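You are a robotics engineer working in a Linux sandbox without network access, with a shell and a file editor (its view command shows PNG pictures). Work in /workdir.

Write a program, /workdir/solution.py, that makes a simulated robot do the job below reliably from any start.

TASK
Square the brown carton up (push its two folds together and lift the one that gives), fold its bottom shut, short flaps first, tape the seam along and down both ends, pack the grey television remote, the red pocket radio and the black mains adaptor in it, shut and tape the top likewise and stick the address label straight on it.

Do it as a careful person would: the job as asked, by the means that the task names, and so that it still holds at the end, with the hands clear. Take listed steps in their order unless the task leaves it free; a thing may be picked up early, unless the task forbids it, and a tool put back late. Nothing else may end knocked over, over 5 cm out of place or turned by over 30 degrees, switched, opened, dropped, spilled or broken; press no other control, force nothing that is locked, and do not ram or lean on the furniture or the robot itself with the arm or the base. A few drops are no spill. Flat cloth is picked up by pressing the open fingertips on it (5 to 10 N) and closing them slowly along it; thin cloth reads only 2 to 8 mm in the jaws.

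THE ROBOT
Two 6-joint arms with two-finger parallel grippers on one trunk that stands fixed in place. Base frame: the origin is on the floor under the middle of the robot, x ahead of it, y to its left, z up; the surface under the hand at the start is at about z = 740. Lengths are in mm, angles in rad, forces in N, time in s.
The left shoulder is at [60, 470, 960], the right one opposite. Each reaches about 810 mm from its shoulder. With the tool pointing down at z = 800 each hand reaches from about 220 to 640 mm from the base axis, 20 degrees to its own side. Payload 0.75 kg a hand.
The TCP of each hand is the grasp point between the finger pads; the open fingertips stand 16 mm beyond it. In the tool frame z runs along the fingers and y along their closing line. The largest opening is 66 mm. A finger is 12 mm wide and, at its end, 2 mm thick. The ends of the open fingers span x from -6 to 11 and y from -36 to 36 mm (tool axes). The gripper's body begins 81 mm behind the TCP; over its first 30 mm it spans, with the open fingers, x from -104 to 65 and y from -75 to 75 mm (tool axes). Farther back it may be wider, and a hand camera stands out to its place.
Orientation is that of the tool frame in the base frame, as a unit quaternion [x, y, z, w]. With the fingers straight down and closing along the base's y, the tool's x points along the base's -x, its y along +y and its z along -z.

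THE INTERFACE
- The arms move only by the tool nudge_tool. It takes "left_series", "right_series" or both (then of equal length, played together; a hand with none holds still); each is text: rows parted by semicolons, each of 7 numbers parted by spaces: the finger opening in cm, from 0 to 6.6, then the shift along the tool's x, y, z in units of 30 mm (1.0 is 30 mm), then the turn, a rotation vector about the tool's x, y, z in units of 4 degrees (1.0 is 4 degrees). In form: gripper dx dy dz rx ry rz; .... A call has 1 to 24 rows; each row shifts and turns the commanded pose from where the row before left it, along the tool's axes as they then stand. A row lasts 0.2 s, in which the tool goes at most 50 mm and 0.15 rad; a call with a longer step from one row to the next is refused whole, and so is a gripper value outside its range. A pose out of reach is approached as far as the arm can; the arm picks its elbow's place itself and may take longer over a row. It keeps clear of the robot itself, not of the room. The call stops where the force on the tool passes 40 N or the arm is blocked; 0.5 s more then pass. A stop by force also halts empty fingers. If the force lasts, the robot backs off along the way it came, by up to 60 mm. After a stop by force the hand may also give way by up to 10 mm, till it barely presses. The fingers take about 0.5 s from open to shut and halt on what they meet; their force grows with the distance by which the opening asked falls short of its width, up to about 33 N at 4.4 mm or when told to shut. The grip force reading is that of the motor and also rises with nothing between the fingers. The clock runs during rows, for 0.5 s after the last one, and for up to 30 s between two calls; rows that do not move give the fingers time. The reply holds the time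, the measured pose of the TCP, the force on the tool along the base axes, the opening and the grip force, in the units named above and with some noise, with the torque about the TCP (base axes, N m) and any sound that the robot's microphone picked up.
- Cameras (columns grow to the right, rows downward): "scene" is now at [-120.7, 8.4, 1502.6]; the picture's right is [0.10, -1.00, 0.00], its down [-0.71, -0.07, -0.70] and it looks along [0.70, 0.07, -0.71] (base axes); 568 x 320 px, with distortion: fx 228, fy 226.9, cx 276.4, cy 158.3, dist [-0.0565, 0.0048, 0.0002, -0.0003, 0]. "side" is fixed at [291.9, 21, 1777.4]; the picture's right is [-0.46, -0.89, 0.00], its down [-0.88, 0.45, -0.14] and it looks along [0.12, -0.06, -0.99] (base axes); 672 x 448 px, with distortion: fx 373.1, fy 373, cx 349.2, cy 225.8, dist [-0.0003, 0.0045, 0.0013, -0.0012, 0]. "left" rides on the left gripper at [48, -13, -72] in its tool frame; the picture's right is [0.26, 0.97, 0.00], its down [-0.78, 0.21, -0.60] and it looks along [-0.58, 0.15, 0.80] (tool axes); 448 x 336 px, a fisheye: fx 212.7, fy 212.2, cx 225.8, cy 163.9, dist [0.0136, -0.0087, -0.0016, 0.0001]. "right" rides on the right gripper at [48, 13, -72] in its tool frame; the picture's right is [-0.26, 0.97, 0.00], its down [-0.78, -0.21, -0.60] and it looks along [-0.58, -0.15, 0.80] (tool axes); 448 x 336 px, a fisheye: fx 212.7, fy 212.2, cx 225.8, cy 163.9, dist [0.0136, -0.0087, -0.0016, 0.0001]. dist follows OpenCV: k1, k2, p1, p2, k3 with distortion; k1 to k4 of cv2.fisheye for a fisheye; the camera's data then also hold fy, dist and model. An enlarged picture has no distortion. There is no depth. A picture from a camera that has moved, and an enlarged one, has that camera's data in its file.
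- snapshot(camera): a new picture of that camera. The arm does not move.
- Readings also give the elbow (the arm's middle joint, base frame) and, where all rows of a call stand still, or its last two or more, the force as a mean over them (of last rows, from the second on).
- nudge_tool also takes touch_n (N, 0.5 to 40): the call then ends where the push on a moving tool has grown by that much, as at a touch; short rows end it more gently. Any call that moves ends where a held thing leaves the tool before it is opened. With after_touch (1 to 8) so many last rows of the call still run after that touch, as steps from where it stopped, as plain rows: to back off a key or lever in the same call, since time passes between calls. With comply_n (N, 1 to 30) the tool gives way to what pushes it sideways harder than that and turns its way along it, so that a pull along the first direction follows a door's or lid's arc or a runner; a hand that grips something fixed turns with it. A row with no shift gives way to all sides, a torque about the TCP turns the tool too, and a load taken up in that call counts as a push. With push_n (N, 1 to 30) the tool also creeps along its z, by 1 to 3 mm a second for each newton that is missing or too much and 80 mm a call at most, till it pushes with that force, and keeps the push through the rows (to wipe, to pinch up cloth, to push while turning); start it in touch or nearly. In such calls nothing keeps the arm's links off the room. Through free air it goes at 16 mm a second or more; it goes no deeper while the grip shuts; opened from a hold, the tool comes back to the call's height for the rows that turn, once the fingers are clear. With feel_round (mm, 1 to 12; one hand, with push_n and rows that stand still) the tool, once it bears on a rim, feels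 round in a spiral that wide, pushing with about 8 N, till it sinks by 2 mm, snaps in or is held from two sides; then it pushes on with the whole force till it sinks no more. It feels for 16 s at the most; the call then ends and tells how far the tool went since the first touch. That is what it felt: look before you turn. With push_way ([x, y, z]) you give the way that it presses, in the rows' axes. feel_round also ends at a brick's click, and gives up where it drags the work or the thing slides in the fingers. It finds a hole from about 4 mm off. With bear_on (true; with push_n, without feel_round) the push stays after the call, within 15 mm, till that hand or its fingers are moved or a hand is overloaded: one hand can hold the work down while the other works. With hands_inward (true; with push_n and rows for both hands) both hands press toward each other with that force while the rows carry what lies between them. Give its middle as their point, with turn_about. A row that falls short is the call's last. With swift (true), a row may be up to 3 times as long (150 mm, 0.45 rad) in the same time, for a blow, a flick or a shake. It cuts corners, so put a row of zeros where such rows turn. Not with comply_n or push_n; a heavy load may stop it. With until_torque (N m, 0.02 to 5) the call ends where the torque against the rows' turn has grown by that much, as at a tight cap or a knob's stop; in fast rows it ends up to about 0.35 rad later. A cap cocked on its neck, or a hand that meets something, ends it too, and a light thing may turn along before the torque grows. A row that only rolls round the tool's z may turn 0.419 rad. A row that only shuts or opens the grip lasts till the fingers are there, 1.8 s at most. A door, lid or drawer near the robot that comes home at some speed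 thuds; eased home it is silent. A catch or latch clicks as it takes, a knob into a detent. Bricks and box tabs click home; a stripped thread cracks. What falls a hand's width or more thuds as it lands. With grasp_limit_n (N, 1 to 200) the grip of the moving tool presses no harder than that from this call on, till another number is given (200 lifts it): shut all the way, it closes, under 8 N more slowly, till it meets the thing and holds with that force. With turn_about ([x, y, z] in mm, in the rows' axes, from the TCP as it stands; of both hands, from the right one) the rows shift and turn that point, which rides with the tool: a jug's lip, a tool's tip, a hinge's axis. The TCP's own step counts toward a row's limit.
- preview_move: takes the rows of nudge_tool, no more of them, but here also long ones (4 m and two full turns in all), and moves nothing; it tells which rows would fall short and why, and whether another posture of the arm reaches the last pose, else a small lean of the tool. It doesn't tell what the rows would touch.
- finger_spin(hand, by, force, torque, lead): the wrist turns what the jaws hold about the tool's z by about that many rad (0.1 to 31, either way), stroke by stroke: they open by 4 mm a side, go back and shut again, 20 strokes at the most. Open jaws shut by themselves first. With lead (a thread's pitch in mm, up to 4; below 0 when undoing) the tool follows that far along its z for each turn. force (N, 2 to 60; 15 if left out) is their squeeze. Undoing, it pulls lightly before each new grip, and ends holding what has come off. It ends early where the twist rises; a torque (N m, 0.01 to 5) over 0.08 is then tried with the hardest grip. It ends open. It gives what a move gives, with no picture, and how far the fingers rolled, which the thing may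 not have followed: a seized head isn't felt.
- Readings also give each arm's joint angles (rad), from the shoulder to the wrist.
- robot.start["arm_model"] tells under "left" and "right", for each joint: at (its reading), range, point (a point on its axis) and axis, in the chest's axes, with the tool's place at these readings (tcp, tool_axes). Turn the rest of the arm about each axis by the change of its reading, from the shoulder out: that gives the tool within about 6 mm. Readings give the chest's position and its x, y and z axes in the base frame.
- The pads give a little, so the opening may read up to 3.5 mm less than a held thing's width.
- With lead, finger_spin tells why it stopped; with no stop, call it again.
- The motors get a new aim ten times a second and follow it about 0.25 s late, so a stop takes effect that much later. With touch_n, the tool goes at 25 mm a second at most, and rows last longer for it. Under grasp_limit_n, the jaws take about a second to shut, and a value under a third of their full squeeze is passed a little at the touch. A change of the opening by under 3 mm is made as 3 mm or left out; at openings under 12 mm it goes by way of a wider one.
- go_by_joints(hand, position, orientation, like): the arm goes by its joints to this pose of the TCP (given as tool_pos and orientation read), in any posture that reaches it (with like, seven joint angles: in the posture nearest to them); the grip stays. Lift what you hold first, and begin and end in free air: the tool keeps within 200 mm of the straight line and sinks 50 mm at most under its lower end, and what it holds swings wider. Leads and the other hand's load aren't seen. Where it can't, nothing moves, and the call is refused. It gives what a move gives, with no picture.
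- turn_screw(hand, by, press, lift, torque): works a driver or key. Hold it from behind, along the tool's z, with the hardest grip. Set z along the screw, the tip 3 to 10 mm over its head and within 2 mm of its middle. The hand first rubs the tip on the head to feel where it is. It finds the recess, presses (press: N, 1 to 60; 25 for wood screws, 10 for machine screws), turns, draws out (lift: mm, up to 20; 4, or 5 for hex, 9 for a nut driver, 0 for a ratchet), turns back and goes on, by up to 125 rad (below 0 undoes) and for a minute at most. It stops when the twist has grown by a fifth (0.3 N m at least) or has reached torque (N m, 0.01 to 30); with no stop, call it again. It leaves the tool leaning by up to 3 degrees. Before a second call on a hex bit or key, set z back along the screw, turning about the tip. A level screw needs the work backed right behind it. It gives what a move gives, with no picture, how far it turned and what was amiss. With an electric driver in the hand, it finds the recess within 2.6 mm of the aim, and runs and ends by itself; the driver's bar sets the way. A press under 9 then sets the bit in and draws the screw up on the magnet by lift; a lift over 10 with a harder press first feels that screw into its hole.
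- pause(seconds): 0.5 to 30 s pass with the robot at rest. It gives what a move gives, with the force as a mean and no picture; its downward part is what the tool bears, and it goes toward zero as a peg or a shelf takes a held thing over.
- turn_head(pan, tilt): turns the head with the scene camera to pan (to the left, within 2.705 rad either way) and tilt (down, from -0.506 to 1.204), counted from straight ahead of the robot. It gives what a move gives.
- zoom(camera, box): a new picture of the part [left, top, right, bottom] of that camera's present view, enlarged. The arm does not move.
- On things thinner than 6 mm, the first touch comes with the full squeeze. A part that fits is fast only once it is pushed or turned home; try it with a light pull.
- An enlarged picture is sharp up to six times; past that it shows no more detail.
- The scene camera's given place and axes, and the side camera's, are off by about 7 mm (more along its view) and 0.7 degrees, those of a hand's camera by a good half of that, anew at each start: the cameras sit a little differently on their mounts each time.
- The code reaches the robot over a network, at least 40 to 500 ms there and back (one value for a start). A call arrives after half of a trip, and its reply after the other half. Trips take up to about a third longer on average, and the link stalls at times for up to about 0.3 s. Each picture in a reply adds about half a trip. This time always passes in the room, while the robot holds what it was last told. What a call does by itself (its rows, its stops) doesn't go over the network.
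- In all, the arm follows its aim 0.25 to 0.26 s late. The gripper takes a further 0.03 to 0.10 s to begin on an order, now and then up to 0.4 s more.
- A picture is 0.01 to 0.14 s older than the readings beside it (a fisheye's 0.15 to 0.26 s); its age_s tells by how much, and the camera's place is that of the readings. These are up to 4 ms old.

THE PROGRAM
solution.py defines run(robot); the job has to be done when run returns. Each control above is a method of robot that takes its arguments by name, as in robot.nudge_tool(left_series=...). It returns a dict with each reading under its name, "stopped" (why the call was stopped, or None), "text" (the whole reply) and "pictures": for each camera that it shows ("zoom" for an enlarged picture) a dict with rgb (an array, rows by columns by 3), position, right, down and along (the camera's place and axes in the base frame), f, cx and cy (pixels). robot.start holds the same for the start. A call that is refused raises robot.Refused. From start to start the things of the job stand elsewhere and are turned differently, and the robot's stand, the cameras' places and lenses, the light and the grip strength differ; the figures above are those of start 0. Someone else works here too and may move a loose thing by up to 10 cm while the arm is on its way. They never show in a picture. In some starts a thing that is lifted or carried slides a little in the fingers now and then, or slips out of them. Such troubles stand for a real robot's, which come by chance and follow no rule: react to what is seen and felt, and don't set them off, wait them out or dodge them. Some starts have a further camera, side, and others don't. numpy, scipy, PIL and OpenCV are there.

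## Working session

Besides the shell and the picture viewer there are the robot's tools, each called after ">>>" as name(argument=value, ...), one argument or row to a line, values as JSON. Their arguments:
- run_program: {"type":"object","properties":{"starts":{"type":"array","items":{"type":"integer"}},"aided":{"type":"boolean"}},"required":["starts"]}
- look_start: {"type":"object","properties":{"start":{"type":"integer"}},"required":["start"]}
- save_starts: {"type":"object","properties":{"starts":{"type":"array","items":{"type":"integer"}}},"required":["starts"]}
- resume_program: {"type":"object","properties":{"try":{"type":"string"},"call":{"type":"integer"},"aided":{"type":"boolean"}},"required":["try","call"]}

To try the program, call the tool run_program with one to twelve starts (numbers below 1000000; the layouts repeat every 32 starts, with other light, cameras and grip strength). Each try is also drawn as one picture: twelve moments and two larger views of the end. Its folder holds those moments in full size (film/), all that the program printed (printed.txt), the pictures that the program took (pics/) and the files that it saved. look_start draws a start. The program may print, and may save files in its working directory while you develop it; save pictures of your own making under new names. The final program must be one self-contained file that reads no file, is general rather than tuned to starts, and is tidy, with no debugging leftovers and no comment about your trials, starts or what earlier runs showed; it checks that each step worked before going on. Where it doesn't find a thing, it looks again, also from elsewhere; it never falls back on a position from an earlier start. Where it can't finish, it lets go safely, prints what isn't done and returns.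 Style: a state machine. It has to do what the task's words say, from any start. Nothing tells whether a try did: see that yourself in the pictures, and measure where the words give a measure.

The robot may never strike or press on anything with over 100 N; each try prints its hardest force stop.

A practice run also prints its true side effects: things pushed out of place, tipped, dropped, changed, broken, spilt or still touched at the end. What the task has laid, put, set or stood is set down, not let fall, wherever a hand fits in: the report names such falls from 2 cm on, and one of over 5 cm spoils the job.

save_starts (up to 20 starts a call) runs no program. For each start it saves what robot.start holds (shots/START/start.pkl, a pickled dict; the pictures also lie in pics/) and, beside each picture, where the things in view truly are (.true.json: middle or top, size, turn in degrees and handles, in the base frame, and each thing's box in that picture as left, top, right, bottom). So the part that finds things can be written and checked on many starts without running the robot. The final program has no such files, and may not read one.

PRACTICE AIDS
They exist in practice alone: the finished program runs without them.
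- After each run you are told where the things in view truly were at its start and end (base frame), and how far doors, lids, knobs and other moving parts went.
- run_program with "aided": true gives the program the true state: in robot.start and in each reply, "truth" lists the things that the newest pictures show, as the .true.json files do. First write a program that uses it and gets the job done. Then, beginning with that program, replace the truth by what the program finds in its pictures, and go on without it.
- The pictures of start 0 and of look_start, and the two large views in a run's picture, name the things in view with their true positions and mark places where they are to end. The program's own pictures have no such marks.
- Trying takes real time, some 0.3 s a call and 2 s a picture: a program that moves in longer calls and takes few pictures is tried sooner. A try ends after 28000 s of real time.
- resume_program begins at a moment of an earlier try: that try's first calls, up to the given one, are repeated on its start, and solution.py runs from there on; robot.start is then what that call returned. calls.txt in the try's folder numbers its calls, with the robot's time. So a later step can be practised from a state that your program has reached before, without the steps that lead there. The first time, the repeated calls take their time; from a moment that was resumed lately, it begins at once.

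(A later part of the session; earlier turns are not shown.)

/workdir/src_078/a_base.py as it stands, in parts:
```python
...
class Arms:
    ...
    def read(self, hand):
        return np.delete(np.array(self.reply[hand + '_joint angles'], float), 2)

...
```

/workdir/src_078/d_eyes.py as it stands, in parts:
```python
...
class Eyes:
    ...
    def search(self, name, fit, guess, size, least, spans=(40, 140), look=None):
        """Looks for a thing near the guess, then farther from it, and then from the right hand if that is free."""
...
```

View /workdir/m.png

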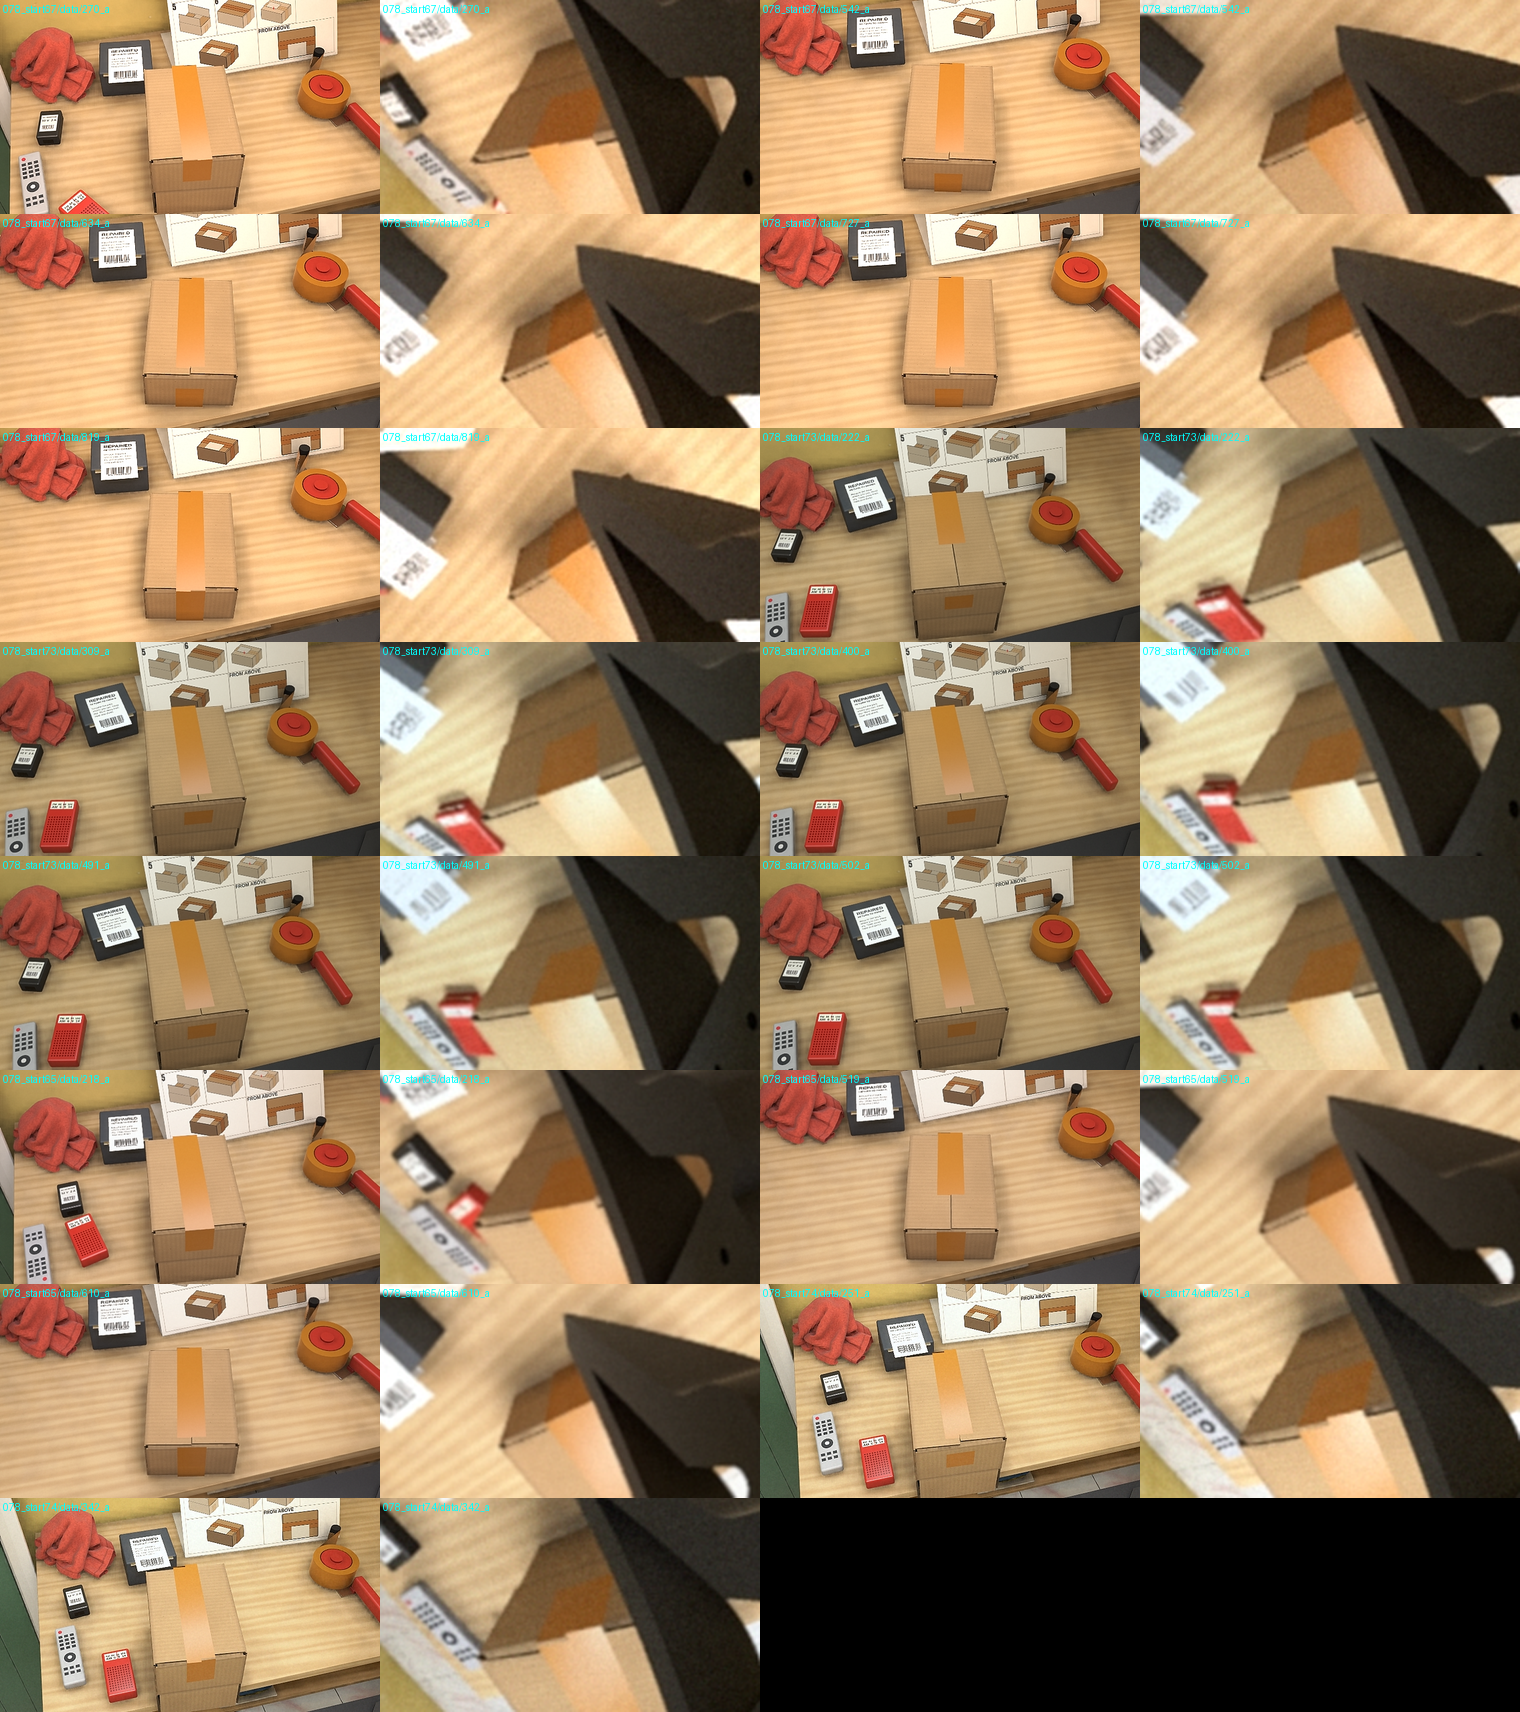

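```bash
cd /workdir && cat > tt.py <<'E'
import re,sys,glob
src=open(sys.argv[2] if len(sys.argv)>2 else 'src/e_job.py').read()
for f in sorted(glob.glob('runs/%s/log.txt'%sys.argv[1])):
    txt=open(f).read()
    for m in re.finditer(r'== tape call (\d+).*?(?=\n== |\Z)',txt,re.S):
        rows=[(r[0],)+tuple(map(float,r[1:])) for r in re.findall(r'#\d+ (\w+):\d+ gun\[(\S+) (\S+) (\S+)\] a(\S+) b(\S+) T(\S+) d(\S+) \|R\[(\S+) (\S+) (\S+)\]',m.group(0))]
        if not rows: continue
        far=[r for r in rows if r[0] in('wring','tape_far_end') and r[1]>100 and r[3]<0 and r[7]>0]; near=[r for r in rows if r[1]<-100 and r[7]<0]
        seam=[r for r in rows if r[0]=='tape_seam']; s2=[r for r in rows if r[0]=='tape_far_end' and r[3]>15]
        lat=lambda r:'%d'%r[2]; g=lambda R,i:R[i] if R else (0,)*11
        cov=re.search(r'covered (\S+) (\S+) (\S+)',txt[m.end():]); 
        lid=[r for r in seam if r[3]<16 and r[1]>-125]
        print(f[14:16],m.group(1),'s',lat(rows[0]),lat(rows[1]),'far',lat(g(far,0)),lat(g(far,-1)),'z%d:%d t%d'%(g(far,0)[3],g(far,-1)[3],g(far,-1)[7]),'s2',lat(g(s2,-1)),'lid',' '.join('%d:%d(%d)'%(r[1],r[2],r[9]) for r in lid[1:2]+lid[-4::1]),'b%d'%g(lid,-1)[5],'near',lat(g(near,0)),lat(g(near,-1)),'z%d:%d t%d'%(g(near,0)[3],g(near,-1)[3],g(near,-1)[7]),' '.join(c[:3] for c in cov.groups()) if cov else '')
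E
python3 tt.py '078*'
```

```text
64 151 s 6 -6 far -2 2 z-46:-12 t15 s2 9 lid 99:-4(2) 29:-3(1) -10:-4(2) -46:-8(1) -89:-9(0) b-4 near -7 -10 z-22:-59 t-10 1.0 1.0 1.0
64 472 s 7 -4 far -3 -2 z-43:-12 t13 s2 9 lid 100:-4(0) 32:-4(2) -11:-8(2) -46:-12(3) -93:-14(3) b-5 near 0 0 z0:0 t0 1.0 0.0 1.0
64 551 s 3 -6 far -5 -7 z-41:-9 t14 s2 -2 lid 102:-4(0) 34:-3(1) -10:-3(3) -48:-5(1) -94:-6(1) b-3 near 0 0 z0:0 t0 1.0 0.0 0.7
64 629 s 8 -4 far -4 -3 z-40:-9 t15 s2 0 lid 102:-3(1) 32:-1(2) -10:-3(6) -48:-4(5) -95:-2(7) b-4 near 0 0 z0:0 t0 1.0 0.0 1.0
65 152 s 7 -5 far -1 -2 z-50:-16 t21 s2 3 lid 96:5(-1) 25:2(0) -9:-6(1) -44:-11(-1) -91:-11(-1) b-3 near -12 -4 z-24:-62 t-14 1.0 1.0 1.0
65 453 s 6 -6 far 1 0 z-43:-15 t17 s2 0 lid 103:-3(0) 32:-7(0) -4:-12(3) -40:-17(-1) -87:-16(0) b-4 near -17 -14 z-20:-57 t-13 0.6 1.0 1.0
65 545 s 18 -3 far 1 -1 z-49:-17 t17 s2 3 lid 97:0(2) 30:-3(3) -5:-8(3) -42:-14(-1) -88:-16(-2) b-3 near -15 -18 z-24:-56 t-12 1.0 1.0 1.0
66 156 s 51 31 far 29 23 z-48:-15 t24 s2 27 lid 103:22(2) 23:7(1) -8:-3(5) -36:-11(1) -82:-19(1) b-6 near -21 -8 z-26:-61 t-16 0.6 0.5 0.0
66 251 s 25 7 far 6 9 z-46:-12 t24 s2 8 lid 100:3(1) 32:3(2) -5:2(5) -44:-2(5) -93:-6(3) b-3 near -11 -7 z-21:-59 t-16 1.0 1.0 1.0
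66 543 s -7 -21 far -14 -14 z-46:-16 t19 s2 -9 lid 94:-16(2) 23:-18(3) -6:-24(6) -44:-26(4) -90:-26(4) b-6 near 0 0 z0:0 t0 0.1 0.0 1.0
66 620 s 1 -11 far -5 -5 z-46:-13 t20 s2 -4 lid 96:-6(3) 23:-8(3) -9:-16(4) -45:-19(1) -94:-15(3) b-6 near 0 0 z0:0 t0 0.6 0.0 1.0
66 699 s 18 8 far 13 11 z-49:-15 t20 s2 14 lid 97:7(2) 23:4(4) -6:-4(5) -39:-7(4) -87:-11(4) b-5 near -10 -4 z-25:-51 t-25 1.0 1.0 1.0
67 203 s 2 -3 far -2 0 z-60:-25 t18 s2 0 lid 43:-5(1) 23:-5(1) -8:-9(3) -44:-14(0) -90:-14(-1) b-4 near -10 -6 z-31:-64 t-14 0.8 1.0 1.0
67 476 s -9 -8 far -1 2 z-53:-18 t16 s2 1 lid 101:-2(3) 29:-9(3) -5:-12(6) -40:-14(6) -87:-15(5) b-5 near -25 -22 z-23:-50 t-10 1.0 0.0 1.0
67 568 s 22 -1 far 0 -1 z-55:-22 t15 s2 1 lid 100:3(2) -13:-14(3) -47:-20(1) -46:-19(3) -90:-19(2) b-5 near -23 -21 z-21:-51 t-10 1.0 0.0 1.0
67 660 s 9 -24 far -22 -27 z-56:-24 t17 s2 -24 lid 51:-24(2) -7:-24(5) -46:-25(2) -42:-22(6) -88:-21(6) b-1 near -42 -35 z-25:-54 t-10 1.0 0.0 1.0
67 753 s 48 1 far 2 0 z-53:-23 t14 s2 1 lid 97:3(3) -47:2(1) -46:4(2) -45:4(4) -87:3(1) b1 near -6 -14 z-24:-60 t-9 1.0 1.0 1.0
69 167 s 8 -3 far 0 3 z-49:-15 t17 s2 3 lid 100:-1(0) 30:-3(2) -8:-10(2) -44:-14(0) -90:-13(-1) b-4 near -12 -9 z-21:-61 t-12 0.8 1.0 1.0
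69 507 s 8 -3 far -5 -16 z-41:-1 t25 s2 -15 lid 170:-4(0) 172:-6(-1) 170:-4(0) 170:-6(0) 168:-6(0) b-2 near 0 0 z0:0 t0 0.0 0.5 1.0
69 580 s -57 -56 far 0 0 z0:0 t0 s2 0 lid  b0 near 0 0 z0:0 t0 0.0 0.7 0.7
70 201 s 11 -2 far 1 4 z-46:-11 t22 s2 2 lid 103:7(-1) 25:6(1) -8:-1(2) -43:-6(1) -89:-7(0) b-2 near -8 -3 z-18:-57 t-17 1.0 1.0 1.0
70 517 s -8 -4 far -5 -7 z-41:-13 t25 s2 -8 lid 172:-8(-2) 170:-8(-2) 172:-8(-2) 171:-8(-2) 170:-8(-2) b-6 near 0 0 z0:0 t0 0.3 0.0 0.2
71 247 s 3 -4 far -1 3 z-45:-10 t20 s2 5 lid 102:1(0) 32:0(3) -4:-3(4) -41:-7(3) -91:-6(3) b-3 near -12 -7 z-18:-55 t-14 1.0 1.0 1.0
71 530 s 4 -3 far 1 3 z-50:-14 t17 s2 3 lid 98:-1(2) 27:-4(3) -13:-11(4) -46:-10(5) -93:-11(7) b-5 near -19 -13 z-16:-55 t-13 1.0 1.0 1.0
73 156 s -1 -1 far -1 -4 z-59:-25 t18 s2 -4 lid 46:-13(0) 25:-14(1) -10:-20(3) -43:-25(2) -90:-24(1) b-6 near -25 -19 z-28:-63 t-15 0.6 0.5 1.0
73 246 s 39 36 far 30 22 z-55:-23 t20 s2 25 lid 98:24(1) 26:11(1) -6:0(3) -40:-10(0) -86:-18(-1) b-5 near -20 -9 z-33:-69 t-14 1.0 0.5 1.0
73 333 s 52 35 far 33 18 z-58:-21 t20 s2 19 lid 96:20(2) 23:0(1) -8:-7(4) -33:-15(1) -81:-25(-1) b-7 near -27 -10 z-34:-58 t-11 1.0 0.5 1.0
73 424 s 46 27 far 32 21 z-58:-25 t19 s2 0 lid 47:7(3) -13:-7(3) -43:-14(1) -43:-15(1) -88:-23(0) b-6 near -25 -17 z-29:-69 t-13 1.0 0.5 1.0
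74 184 s 5 -8 far 1 8 z-51:-19 t22 s2 9 lid 98:0(3) 21:0(2) -11:-6(5) -34:-11(0) -82:-10(1) b-3 near -5 -3 z-27:-64 t-16 0.8 0.2 1.0
74 276 s 33 22 far 20 16 z-51:-20 t23 s2 20 lid 98:20(1) 23:10(1) -9:4(2) -38:-3(-1) -83:-6(-1) b-3 near -5 2 z-24:-64 t-15 0.9 1.0 1.0
74 562 s 5 0 far 1 5 z-51:-22 t21 s2 3 lid 126:7(-3) 125:7(-3) 126:7(-3) 126:7(-3) 126:7(-3) b1 near 0 0 z0:0 t0 0.2 0.0 1.0
74 635 s 8 -3 far 2 1 z-48:-16 t20 s2 2 lid 124:9(-1) 124:9(-1) 124:9(-1) 126:7(-2) 123:6(-2) b0 near 0 0 z0:0 t0 0.2 0.0 1.0
78 152 s 8 -7 far -1 -2 z-51:-17 t20 s2 0 lid 95:-6(0) 25:-6(1) -14:-11(2) -50:-12(0) -96:-9(1) b-4 near -8 -7 z-24:-62 t-16 1.0 1.0 1.0
78 455 s 6 0 far -1 0 z-49:-17 t17 s2 3 lid 98:-4(-1) -7:-7(2) -45:-11(0) -47:-9(2) -90:-10(1) b-4 near 0 0 z0:0 t0 1.0 0.0 1.0
78 536 s 5 -6 far -2 -2 z-50:-18 t19 s2 0 lid 99:-3(1) -9:-7(4) -46:-11(4) -48:-8(4) -91:-8(4) b-5 near 0 0 z0:0 t0 1.0 0.0 1.0
78 626 s -29 -39 far -29 -6 z-46:-13 t24 s2 -2 lid 53:-16(0) 35:-12(0) -2:-3(1) -45:2(-2) -35:5(2) b1 near 0 0 z0:0 t0 
80 153 s 4 -6 far -3 1 z-50:-13 t16 s2 0 lid 107:-3(3) 38:-1(4) -7:-2(3) -42:-5(3) -88:-4(1) b-4 near -8 -7 z-20:-58 t-8 1.0 1.0 1.0
80 437 s 2 -3 far 0 0 z-46:-13 t12 s2 6 lid 100:-2(2) 33:-5(1) -10:-7(3) -47:-12(0) -93:-9(2) b-4 near -11 -8 z-15:-50 t-9 1.0 1.0 1.0
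85 155 s 2 -4 far -1 -1 z-54:-20 t18 s2 -1 lid 46:-6(2) 25:-7(1) -13:-12(2) -48:-13(1) -97:-10(2) b-4 near -9 -8 z-24:-62 t-12 1.0 1.0 1.0
```

```bash
cd /workdir && wc -l src/*.py && cat src/a_base.py
```

```text
  365 src/a_base.py
  108 src/b_things.py
  330 src/c_vision.py
  116 src/d_eyes.py
  760 src/e_job.py
 1679 total
"""Squares, folds, tapes, packs, closes and labels a carton with two arms. Lengths in mm, base frame."""
import collections
import functools
import itertools

import cv2
import numpy as np
from scipy.spatial.transform import Rotation

# ---------------------------------------------------------------- geometry

DEG = np.pi / 180
X, Y, Z = np.eye(3)
TABLE = 740.0
HANDS = ('left', 'right')


class Trouble(Exception):
    """A step did not work out."""


def require(fact, complaint):
    if not fact:
        raise Trouble(complaint)


def unit(v):
    return np.asarray(v, float) / np.linalg.norm(v)


def sind(a):
    return np.sin(a * DEG)


def cosd(a):
    return np.cos(a * DEG)


def rot(axis, degrees):
    return Rotation.from_rotvec(unit(axis) * degrees * DEG).as_matrix()


def heading(degrees):
    return np.array([cosd(degrees), sind(degrees), 0.0])


def azimuth(v):
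    return np.arctan2(v[1], v[0]) / DEG


def wrap(a, period=360):
    return (a + period / 2) % period - period / 2


def at_height(p, z):
    return np.array([p[0], p[1], z], float)


def frame(z, y):
    """Tool axes with the fingers along z, closing as nearly as possible along y."""
    z = unit(z)
    y = unit(y - z * (y @ z))
    return np.stack([np.cross(y, z), y, z], 1)


def leaning(towards, tilt, closing):
    """Tool axes with the fingers down, their tips leading by tilt degrees in a level direction."""
    return frame(-Z * cosd(tilt) + towards * sind(tilt), closing)


def by_tip(tip, axes):
    """The tool pose that puts the fingertips' end at a point."""
    return tip - 16 * axes[:, 2], axes


# ---------------------------------------------------------------- kinematics

UPPER, FORE, TOOL, BEND = 305.9, 300.0, 200.0, 0.1974
LIMITS = np.array([[-3.05, 3.05], [-1.81, 1.22], [0.035, 3.10], [-3.05, 3.05], [-1.83, 2.19], [-3.05, 3.05]])
SHOULDER = {'left': np.array([60.0, 470, 960]), 'right': np.array([60.0, -470, 960])}
SENSE = {'left': np.array([-1.0, 1, 1, -1, 1, -1]), 'right': np.ones(6)}
STIFFNESS = np.array([250.0, 250, 300, 150, 150, 150])
FLANGE = np.array([[0.0, 0, 1], [0, 1, 0], [-1, 0, 0]])
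PARK = {'left': np.array([0.25, -0.3, 1.85, 0, 1.55, 0.25]), 'right': np.array([-0.25, -0.3, 1.85, 0, 1.55, -0.25])}


def rx(a):
    c, s = np.cos(a), np.sin(a)
    return np.array([[1, 0, 0], [0, c, -s], [0, s, c]])


def ry(a):
    c, s = np.cos(a), np.sin(a)
    return np.array([[c, 0, s], [0, 1, 0], [-s, 0, c]])


def rz(a):
    c, s = np.cos(a), np.sin(a)
    return np.array([[c, -s, 0], [s, c, 0], [0, 0, 1]])


def links(hand, q):
    """Elbow, wrist, tool point and tool axes at these joint angles."""
    q = q * SENSE[hand]
    waist = rz(q[0])
    elbow = SHOULDER[hand] + waist @ ry(q[1] + BEND) @ Z * UPPER
    fore = waist @ ry(q[1] + q[2] - np.pi / 2)
    wrist = elbow + fore @ X * FORE
    axes = fore @ rx(q[3]) @ ry(q[4]) @ rx(q[5]) @ FLANGE
    return elbow, wrist, wrist + axes[:, 2] * TOOL, axes


def forward(hand, q):
    return links(hand, q)[2:]


def postures(hand, p, axes, spare=2.0):
    """All joint angles that reach a tool pose with some stretch to spare."""
    w = p - axes[:, 2] * TOOL - SHOULDER[hand]
    d = np.linalg.norm(w)
    if not 40 < d < UPPER + FORE - spare:
        return []
    q0 = np.arctan2(w[1], w[0])
    q1 = np.arctan2(np.hypot(w[0], w[1]), w[2]) - np.arccos((UPPER**2 + d * d - FORE**2) / (2 * UPPER * d)) - BEND
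    q2 = np.pi - np.arccos((UPPER**2 + FORE**2 - d * d) / (2 * UPPER * FORE)) + BEND
    m = (rz(q0) @ ry(q1 + q2 - np.pi / 2)).T @ axes @ FLANGE.T
    found = [np.array([q0, q1, q2, np.arctan2(s * m[1, 0], -s * m[2, 0]), s * np.arccos(np.clip(m[0, 0], -1, 1)),
                       np.arctan2(s * m[0, 1], s * m[0, 2])]) * SENSE[hand] for s in (1, -1)]
    return [q for q in found if np.all(q > LIMITS[:, 0]) and np.all(q < LIMITS[:, 1])]


def reaches(hand, poses, spare=8):
    return all(postures(hand, *pose, spare) for pose in poses)


def solve(hand, p, axes, near=None):
    found = postures(hand, p, axes)
    if not found:
        raise Trouble('the %s hand does not reach %s' % (hand, np.round(p)))
    return min(found, key=lambda q: abs(q[3]) - 0.8 * np.sign(q[4]) if near is None else abs(q - near).sum())


def straight(hand, q, goals, speed=150, spin=40):
    """Joint angles, one set a row, along straight lines through the goal poses."""
    p, axes = forward(hand, q)
    path = []
    for goal, goal_axes in goals:
        turn = Rotation.from_matrix(axes.T @ goal_axes).as_rotvec()
        rows = max(1, int(np.ceil(5 * max(np.linalg.norm(goal - p) / speed, np.linalg.norm(turn) / DEG / spin) - 1e-6)))
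        for k in np.arange(1, rows + 1) / rows:
            step = solve(hand, p + (goal - p) * k, axes @ Rotation.from_rotvec(turn * k).as_matrix(), q)
            if abs(step - q).max() > 1.3:
                raise Trouble('the %s wrist cannot follow to %s' % (hand, np.round(goal)))
            q = step
            path.append(q)
        p, axes = goal, goal_axes
    return path


def swing(start, end):
    rows = max(2, int(np.ceil((abs(end - start) / [0.09, 0.09, 0.11, 0.15, 0.13, 0.15]).max())))
    return [start + (end - start) * k / rows for k in range(1, rows + 1)]


def divided(rows):
    """The steps from each row of {hand: joint angles} to the next, none longer than the robot takes."""
    steps = []
    for start, end in zip(rows, rows[1:]):
        parts = 1
        for h in start:
            (p0, a0), (p1, a1) = forward(h, start[h]), forward(h, end[h])
            turn = Rotation.from_matrix(a0.T @ a1).magnitude()
            parts = max(parts, int(np.ceil(max(np.linalg.norm(p1 - p0) / 47, abs(end[h] - start[h]).max() / 0.2, turn / 0.145))))
        steps += [{h: start[h] + (end[h] - start[h]) * k / parts for h in start} for k in range(1, parts + 1)]
    return steps


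def lead(hand, q, way):
    """How far the motors' aim must be ahead of joints that turn this way, against friction and the arm's weight."""
    elbow, wrist, p = [(v - SHOULDER[hand])[:2] / 1000 for v in links(hand, q)[:3]]
    load = (0.5 * elbow + 0.9 * wrist + 0.6 * p) @ unit(wrist)
    friction = np.array([3.0, 10 + 9 * load, 8.0, 4.5, 4.0, 4.0])
    return (friction * way + [0, -5.6 - 22.3 * load, -3.7, 0, 0, 0]) / 1000


def tip_of(pose):
    return pose[0] + 16 * pose[1][:, 2]


# ---------------------------------------------------------------- arms

class Arms:
    """Moves the arms in true coordinates, given the joints' offsets.

    aim is where a hand is meant to be and sent is what its motors were told. The two differ by the offsets, by the
    lead against friction and by a bias, which makes up for the error that is left or presses on something.
    """

    def __init__(self, robot):
        self.robot = robot
        self.reply = robot.start
        self.offset = {h: np.zeros(6) for h in HANDS}
        self.opening = dict.fromkeys(HANDS, 66.0)
        self.sent, self.aim, self.way, self.bias = {}, {}, {}, {}
        self.adrift = set(HANDS)
        self.sounds = ''
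        self.held = None
        for h in HANDS:
            self.halted(h)

    def halted(self, hand):
        """After a stop the motors aim at where the hand is."""
        self.sent[hand], self.aim[hand] = self.read(hand), self.joints(hand)
        self.way[hand], self.bias[hand] = np.zeros(6), np.zeros(6)

    def call(self, control, **arguments):
        try:
            reply = getattr(self.robot, control)(**arguments)
        except self.robot.Refused as refusal:
            raise Trouble('%s was refused: %s' % (control, refusal))
        if 'left_tool_pos' in reply:
            self.reply = reply
        self.sounds += ''.join(line for line in reply['text'].splitlines() if line.startswith('heard'))
        return reply

    def heard(self, sound):
        """Whether this was heard since the last time of asking."""
        sounds, self.sounds = self.sounds, ''
        return sound in sounds

    def read(self, hand):
        return np.delete(np.array(self.reply[hand + '_joint angles'], float), 2)

    def joints(self, hand):
        return self.read(hand) + self.offset[hand]

    def pose(self, hand):
        return forward(hand, self.joints(hand))

    def tip(self, hand):
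        return tip_of(self.pose(hand))

    def stretch(self, hand):
        return np.linalg.norm(links(hand, self.joints(hand))[1] - SHOULDER[hand])

    def target(self, hand):
        return forward(hand, self.aim[hand])

    def width(self, hand):
        return self.reply[hand + '_width']

    def play(self, paths, grips=None, steady=False, bias=None):
        """Runs joint paths together. The bias fades to the given one, or to none, unless steady."""
        rows = max(map(len, paths.values()))
        told = [{} for _ in range(rows)]
        for h, path in paths.items():
            final = self.bias[h] if steady else (bias or {}).get(h, np.zeros(6))
            for i in range(rows):
                q = path[min(i, len(path) - 1)]
                self.way[h] = np.clip(self.way[h] + (q - self.aim[h]) / 0.004, -1, 1)
                self.aim[h] = q
                fade = min(1, (i + 1) / min(rows, 3))
                told[i][h] = q - self.offset[h] + lead(h, q, self.way[h]) + self.bias[h] + (final - self.bias[h]) * fade
            self.bias[h] = final
        self.opening.update(grips or {})
        self.send(told)

    def send(self, told):
        """Sends rows of {hand: joint angles}. Friction alone can trip a stop, most of all in a stretched arm, so it goes on."""
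        stops = 0
        while stops < (6 if any(self.stretch(h) > 525 for h in told[0]) else 2):
            steps = divided([{h: self.sent[h] for h in told[0]}] + told)
            for first in range(0, len(steps), 24):
                batch = steps[first:first + 24]
                series = {h + '_series': self.series(h, [step[h] for step in batch]) for h in told[0]}
                stopped = self.call('nudge_tool', **series)['stopped']
                if stopped:
                    break
                self.sent.update(batch[-1])
            else:
                return
            self.sent = {h: self.read(h) for h in HANDS}
            self.adrift.update(HANDS)
            stops += 1 if 'left the tool' not in stopped else 6 if self.held else 0.4
            told = steps[first + np.argmin([sum(abs(q - self.sent[h]).sum() for h, q in step.items()) for step in batch]):]
        for h in HANDS:
            self.halted(h)
        raise Trouble('the arm was ' + stopped)

    def series(self, hand, path):
        p, axes = forward(hand, self.sent[hand])
        rows = []
        for q in path:
            p1, axes1 = forward(hand, q)
            step = np.r_[axes.T @ (p1 - p) / 30, Rotation.from_matrix(axes.T @ axes1).as_rotvec() / DEG / 4]
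            rows.append('%.2f ' % (self.opening[hand] / 10) + ' '.join('%.5f' % v for v in step))
            p, axes = p1, axes1
        return ';'.join(rows)

    def move(self, goals, grips=None, speed=150, spin=35, **options):
        """Straight lines through {hand: poses}. Lists of equal length keep in step."""
        legs = {h: [] for h in goals}
        for i in range(max(map(len, goals.values()))):
            leg = {h: straight(h, legs[h][-1] if legs[h] else self.aim[h], [g[min(i, len(g) - 1)]], speed, spin)
                   for h, g in goals.items()}
            rows = max(map(len, leg.values()))
            for h, path in leg.items():
                known = np.array([legs[h][-1] if legs[h] else self.aim[h]] + path)
                when = np.arange(1, rows + 1) / rows * len(path)
                legs[h] += list(np.stack([np.interp(when, np.arange(len(known)), column) for column in known.T], 1))
        self.play(legs, grips, **options)

    def go(self, hand, *goals, grip=None, **options):
        self.move({hand: goals}, None if grip is None else {hand: grip}, **options)

    def shift(self, hand, by, **options):
        p, axes = self.target(hand)
        self.go(hand, (p + by, axes), **options)

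    def fly(self, goals, grips=None):
        """Joint moves through free air to {hand: pose}."""
        self.play({h: swing(self.aim[h], solve(h, *pose)) for h, pose in goals.items()}, grips)

    def creep(self, goals, grips=None, speed=60):
        """Goes from where the hands really are through {hand: poses}, so that the error so far is made up for."""
        for h in goals:
            self.aim[h] = self.joints(h)
            self.bias[h] = self.sent[h] - self.read(h) - lead(h, self.aim[h], self.way[h])
        self.move(goals, grips, speed=speed, steady=True)

    def settle(self, *hands, within=2.0, tries=2):
        wanted = {h: self.target(h) for h in hands}
        for _ in range(tries):
            off = {h: [pose] for h, pose in wanted.items() if np.linalg.norm(self.pose(h)[0] - pose[0]) > within}
            if off:
                self.creep(off)

    def press(self, forces):
        """Leans on what the fingertips touch with about {hand: force in N}, for as long as the moves are steady."""
        bias = {}
        for h, force in forces.items():
            q = self.aim[h] = self.joints(h)
            torque = np.array([(tip_of(forward(h, q + step)) - self.tip(h)) @ force for step in np.eye(6) / 1000])
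            self.way[h] = np.clip(self.way[h] + torque, -1, 1)
            bias[h] = torque / STIFFNESS
        self.play({h: [self.aim[h]] * 3 for h in forces}, bias=bias)

    def grip(self, hand, opening, rows=3):
        self.play({hand: [self.aim[hand]] * rows}, {hand: opening}, steady=True)

    def parked(self, hand):
        return np.allclose(self.aim[hand], PARK[hand], atol=0.1)

    def park(self, *hands):
        """Swings open hands out of the way. The first time, a move to a given pose makes the motors' aim known."""
        hands = hands or HANDS
        self.play({h: swing(self.aim[h], PARK[h]) for h in hands}, dict.fromkeys(hands, 66))
        for h in self.adrift.intersection(hands):
            sent = PARK[h] - self.offset[h]
            p, axes = forward(h, sent)
            self.call('go_by_joints', hand=h, position=p.tolist(), orientation=Rotation.from_matrix(axes).as_quat().tolist(),
                      like=np.insert(sent, 2, 0).tolist())
            self.halted(h)
            self.sent[h], self.aim[h] = sent, PARK[h]
            self.adrift.remove(h)
```

```bash
cd /workdir && cat src/b_things.py src/d_eyes.py
```

```text
# ---------------------------------------------------------------- the things of the job

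HALF_LONG, HALF_WIDE, HALF_FLAT = 113.5, 78.5, 186.5
CARD, WALL, FLAP = 3.5, 92.0, 75.5
ITEMS = {'remote': (150, 44, 20), 'radio': (105, 56, 28), 'adaptor': (76, 46, 30)}
SEAM = [(along, CARD) for along in range(-90, 91, 15)]
# In the carton: across, turn, height over the floor, the hand's lean. Only the flat remote lies under the short flaps.
STOWED = {'remote': (36, 0, 0, 15), 'adaptor': (-26, 0, 0, -12), 'radio': (-11, -90, 30, 0)}
GRIP = (0, 0, 9)
GUN_GRIP = np.array([-200.0, 34, -7])
GUN_TO_TOOL = np.diag([-1.0, 1, -1]) @ rot(Y, 22)
GUN_MASS, GUN_WEIGHT = np.array([80.0, 15, 0]), 3.8
ROLL_TO_ROLLER, ROLLER, HANDLE = (110, -59), 12.0, 23.0
OUT, TAPE_FORCE = HALF_LONG + ROLLER, 5.3


class Place:
    """A level frame: its origin, u along the thing and away from the robot, v to the left."""

    def __init__(self, origin, yaw, **findings):
        self.__dict__.update(findings)
        self.origin = np.array(origin, float)
        self.yaw = yaw
        self.u, self.v = heading(yaw), heading(yaw + 90)

    def at(self, along=0.0, across=0.0, up=0.0):
        return self.origin + along * self.u + across * self.v + up * Z

    def local(self, p):
        return (p - self.origin) @ np.array([self.u, self.v, Z]).T

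    def grid(self, alongs, acrosses, up=0.0):
        return np.array([self.at(along, across, up) for along in alongs for across in acrosses])

    def outline(self, length, width):
        steps = np.linspace(-0.5, 0.5, 11)
        return np.concatenate([self.grid(steps * length, (-width / 2, width / 2)), self.grid((-length / 2, length / 2), steps * width)])

    def distance(self, points, length, width):
        """From the nearest of the points to a rectangle about the origin, seen from above; below 0 for one inside."""
        beyond = abs(self.local(points)[:, :2]) - [length / 2, width / 2]
        return (np.linalg.norm(beyond.clip(0), axis=1) + beyond.max(1).clip(max=0)).min()


class Gun:
    """The tape gun in the right hand. Its axes run to its nose, to its roll and along its roller.

    It is worked nose down, by the roller's place along the lid and up from it, and by how far the nose leans towards
    the robot. droop is how far it has turned in the jaws, and twist how far the wrist is wrung against it.
    """

    def __init__(self, arms, lid):
        self.arms, self.lid = arms, lid
        self.droop = self.twist = 0.0

    def axes(self, lean):
        return rot(self.lid.v, lean) @ np.stack([-Z, self.lid.u, -self.lid.v], 1)

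    def hold(self):
        return rot(Y, -self.droop) @ GUN_TO_TOOL @ rot(Z, self.twist)

    def pose(self, along, up, lean):
        axes = self.axes(lean) @ rot(Y, max(0, self.droop - 8))
        return self.lid.at(along, -2, up) + axes @ GUN_GRIP, axes @ self.hold()

    def roller(self):
        p, axes = self.arms.pose('right')
        return p - axes @ self.hold().T @ GUN_GRIP

    def where(self):
        return self.lid.local(self.roller())[::2]

    def roll(self, *steps):
        self.arms.go('right', *[self.pose(*step) for step in steps], speed=50, spin=25, steady=True)

    def lever(self, lean, normal):
        return np.cross(normal, self.axes(lean) @ GUN_GRIP) @ self.arms.pose('right')[1][:, 2]

    def bearing(self, lean, normal):
        """The force with which a surface bears the roller, from the torque on the wrist less the gun's weight."""
        weight = np.cross(self.axes(lean) @ GUN_MASS, -GUN_WEIGHT * Z)
        torque = 1000 * np.array(self.arms.reply['right_wrist_torque']) - weight
        return torque @ self.arms.pose('right')[1][:, 2] / self.lever(lean, normal)

    def bear(self, along, up, lean, normal, force, most):
        """Rolls to a spot and pushes on into the surface till the roller bears with that force. Gives the new spot."""
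        spot, way = np.array([along, up], float), -np.array([normal @ self.lid.u, normal @ Z])
        self.roll((*spot, lean))
        for _ in range(6):
            step = min(8, most, 3 * (force - self.bearing(lean, normal)))
            if step < 1.5:
                break
            spot, most = spot + step * way, most - step
            self.roll((*spot, lean))
        return spot

    def wring(self, along, up, lean, normal, slip):
        """Rolls to a spot on a wall and presses there by turning the wrist, since the gun gives in the jaws."""
        self.roll((along, up, lean))
        for _ in range(8):
            step = min(5, 25 - abs(self.twist), 1 + 2.5 * (TAPE_FORCE - self.bearing(lean, normal)))
            if step < 1.2:
                break
            self.twist -= step * np.sign(self.lever(lean, normal))
            self.droop += step * slip
            self.roll((along, up, lean))


# ---------------------------------------------------------------- finding things

# Postures in which the hand cameras see the bench from many sides, with the wrists turned in many ways.
SURVEY = {'left': [[0.75, 0.69, 0.86, 0.07, 1.81, -0.43], [0.82, 0.71, 0.84, -0.33, 1.86, -0.97],
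                   [0.12, -0.15, 2.07, 0.88, 1.42, -0.94], [0.16, -0.06, 2.2, 0.81, 0.98, -1.67],
                   [0.48, -0.3, 2.12, -0.25, 0.37, -2.18], [1.39, -0.41, 2.36, -1.02, 1.37, -0.13],
                   [1.2, 0.07, 1.9, -0.4, 1.04, 0.42]],
          'right': [[1.29, 0.09, 2.05, -0.71, 1.47, 0.67], [0.82, 0.65, 1.23, -0.66, 1.76, -0.77],
                    [-0.07, 0.18, 1.79, 0.27, 1.25, -1.79], [-0.36, -0.63, 2.7, 0.74, 0.8, -1.98],
                    [0.89, -1.07, 2.67, -0.88, 1.11, -1.15], [-0.28, -0.41, 2.06, 0.37, 1.68, -0.62],
                    [0.71, -0.39, 2.55, 0.93, 0.39, -0.2]]}
# The height at which each thing is looked for, how far it may be turned and how wide a close picture of it is.
SOUGHT = {'remote': (TABLE, 180, 300), 'radio': (TABLE, 180, 300), 'adaptor': (TABLE, 180, 300), 'label': (815, 30, 260),
          'gun': (770, 60, 480), 'flat carton': (TABLE, 30, 480)}
BENCH = (640, -300, 830), (600, 10, 770), (380, 20, 750), (400, -330, 750)


class Eyes:
    """Takes pictures and finds the things in them."""

    def __init__(self, arms):
        self.arms = arms
        self.errors = dict(left=np.zeros(12), right=np.zeros(12), scene=np.zeros(6))
        self.scene = None
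        self.seen = {}

    def snapshot(self, camera):
        picture = self.arms.call('snapshot', camera=camera)['pictures'][camera]
        return View(picture, camera, self.arms.read(camera) if camera in HANDS else None).correct(self.errors)

    def look(self, point, size):
        """An enlarged scene picture that is about size mm wide and high at a point."""
        scene = self.scene
        half = size / 2 * scene.focal / ((point - scene.position) @ scene.axes[:, 2])
        middle = scene.pixels(np.array(point, float))
        box = np.clip(np.r_[middle - half, middle + half], 0, np.tile(scene.rgb.shape[1::-1], 2))
        picture = self.arms.call('zoom', camera='scene', box=[int(side) for side in box])['pictures']['zoom']
        return View(picture, 'scene').correct(self.errors)

    def look_twice(self, point, size):
        """The enlarged scene picture together with one from the parked right hand."""
        return Views(self.look(point, size), self.snapshot('right'))

    def calibrate(self):
        """Finds the joints' offsets and the cameras' true places from pictures of the bench."""
        arms, views = self.arms, []
        arms.call('turn_head', pan=-0.25, tilt=0.85)
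        for postures_ in zip(*SURVEY.values()):
            paths = {h: swing(arms.aim[h], np.array(q)) for h, q in zip(HANDS, postures_)}
            arms.play({h: path + path[-1:] * 2 for h, path in paths.items()}, dict.fromkeys(HANDS, 66))
            views += [self.snapshot(h) for h in HANDS]
        arms.park()
        self.scene = self.snapshot('scene')
        views += [self.look(point, 480) for point in BENCH]
        errors, meeting = camera_errors(views)
        require(meeting > 400, 'the pictures do not agree')
        self.errors = errors
        self.scene.correct(errors)
        for h in HANDS:
            arms.aim[h] = arms.aim[h] + errors[h][6:] - arms.offset[h]
            arms.offset[h] = errors[h][6:]

    def glance(self, point, side=None):
        """A picture of a point from the right hand, held above it and to one side."""
        arms = self.arms
        outward = unit(at_height(point - SHOULDER['right'], 0))
        side = -170 * outward if side is None else side
        poses = [(at_height(point + side - back * outward, 1030), rot(np.cross(outward, Z), tilt) @ frame(-Z, np.cross(side, Z)))
                 for back in range(0, 200, 20) for tilt in (0, 15, 30)]
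        arms.fly({'right': max(poses, key=lambda pose: reaches('right', [pose]))})
        arms.grip('right', 66, rows=2)
        view = self.snapshot('right')
        arms.park('right')
        return view

    def search(self, name, fit, guess, size, least, spans=(40, 140), look=None):
        """Looks for a thing near the guess, then farther from it, and then from the right hand if that is free."""
        look = look or self.look
        for reach in spans:
            place = fit(look(guess.origin, size + 2 * max(0, reach - 40)), guess, reach)
            if reach > 40:
                place = fit(look(place.origin, size), place, 20)
            if place.score > least:
                return place
        if self.arms.parked('right'):
            place = fit(self.glance(guess.origin), guess, spans[-1])
        require(place.score > least, 'the %s is not to be seen' % name)
        return place

    def find(self, name):
        """Where a thing lies: looked for where it was last seen, and else all over the bench."""
        height, turn, size = SOUGHT[name]
        shape = SHAPES[name]
        whole = 420 if shape.shades else 150
        guess, spans = (self.seen[name], (40, whole)) if name in self.seen else (Place([470, -230, height], 0), (whole,))
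        place = self.search(name, lambda *where: shape.locate(*where, turn), guess, size, 0.76 if shape.shades else 0.5, spans)
        self.seen[name] = Place(place.origin, wrap(place.yaw, 180)) if name in ITEMS else place
        return self.seen[name]

    def shifted(self, name, by, least):
        """Whether a thing is no longer where it was last seen."""
        guess = self.seen[name]
        place = SHAPES[name].locate(self.look(guess.origin, SOUGHT[name][2]), guess, by, 2)
        return place.score < least

    def confirm(self, name, hand):
        """Where a thing lies by the camera of the hand that is about to take it."""
        self.arms.grip(hand, 66, rows=1)
        guess = self.seen[name]
        place = SHAPES[name].locate(self.snapshot(hand), guess, 30, 180 if name in ITEMS else 15)
        place = Place(place.origin, guess.yaw + wrap(place.yaw - guess.yaw, 180), score=place.score)
        still = np.linalg.norm(place.origin - guess.origin) < 14 and abs(place.yaw - guess.yaw) < 10
        require(place.score > 0.62 and still, 'the %s has been moved' % name)
        return place
```

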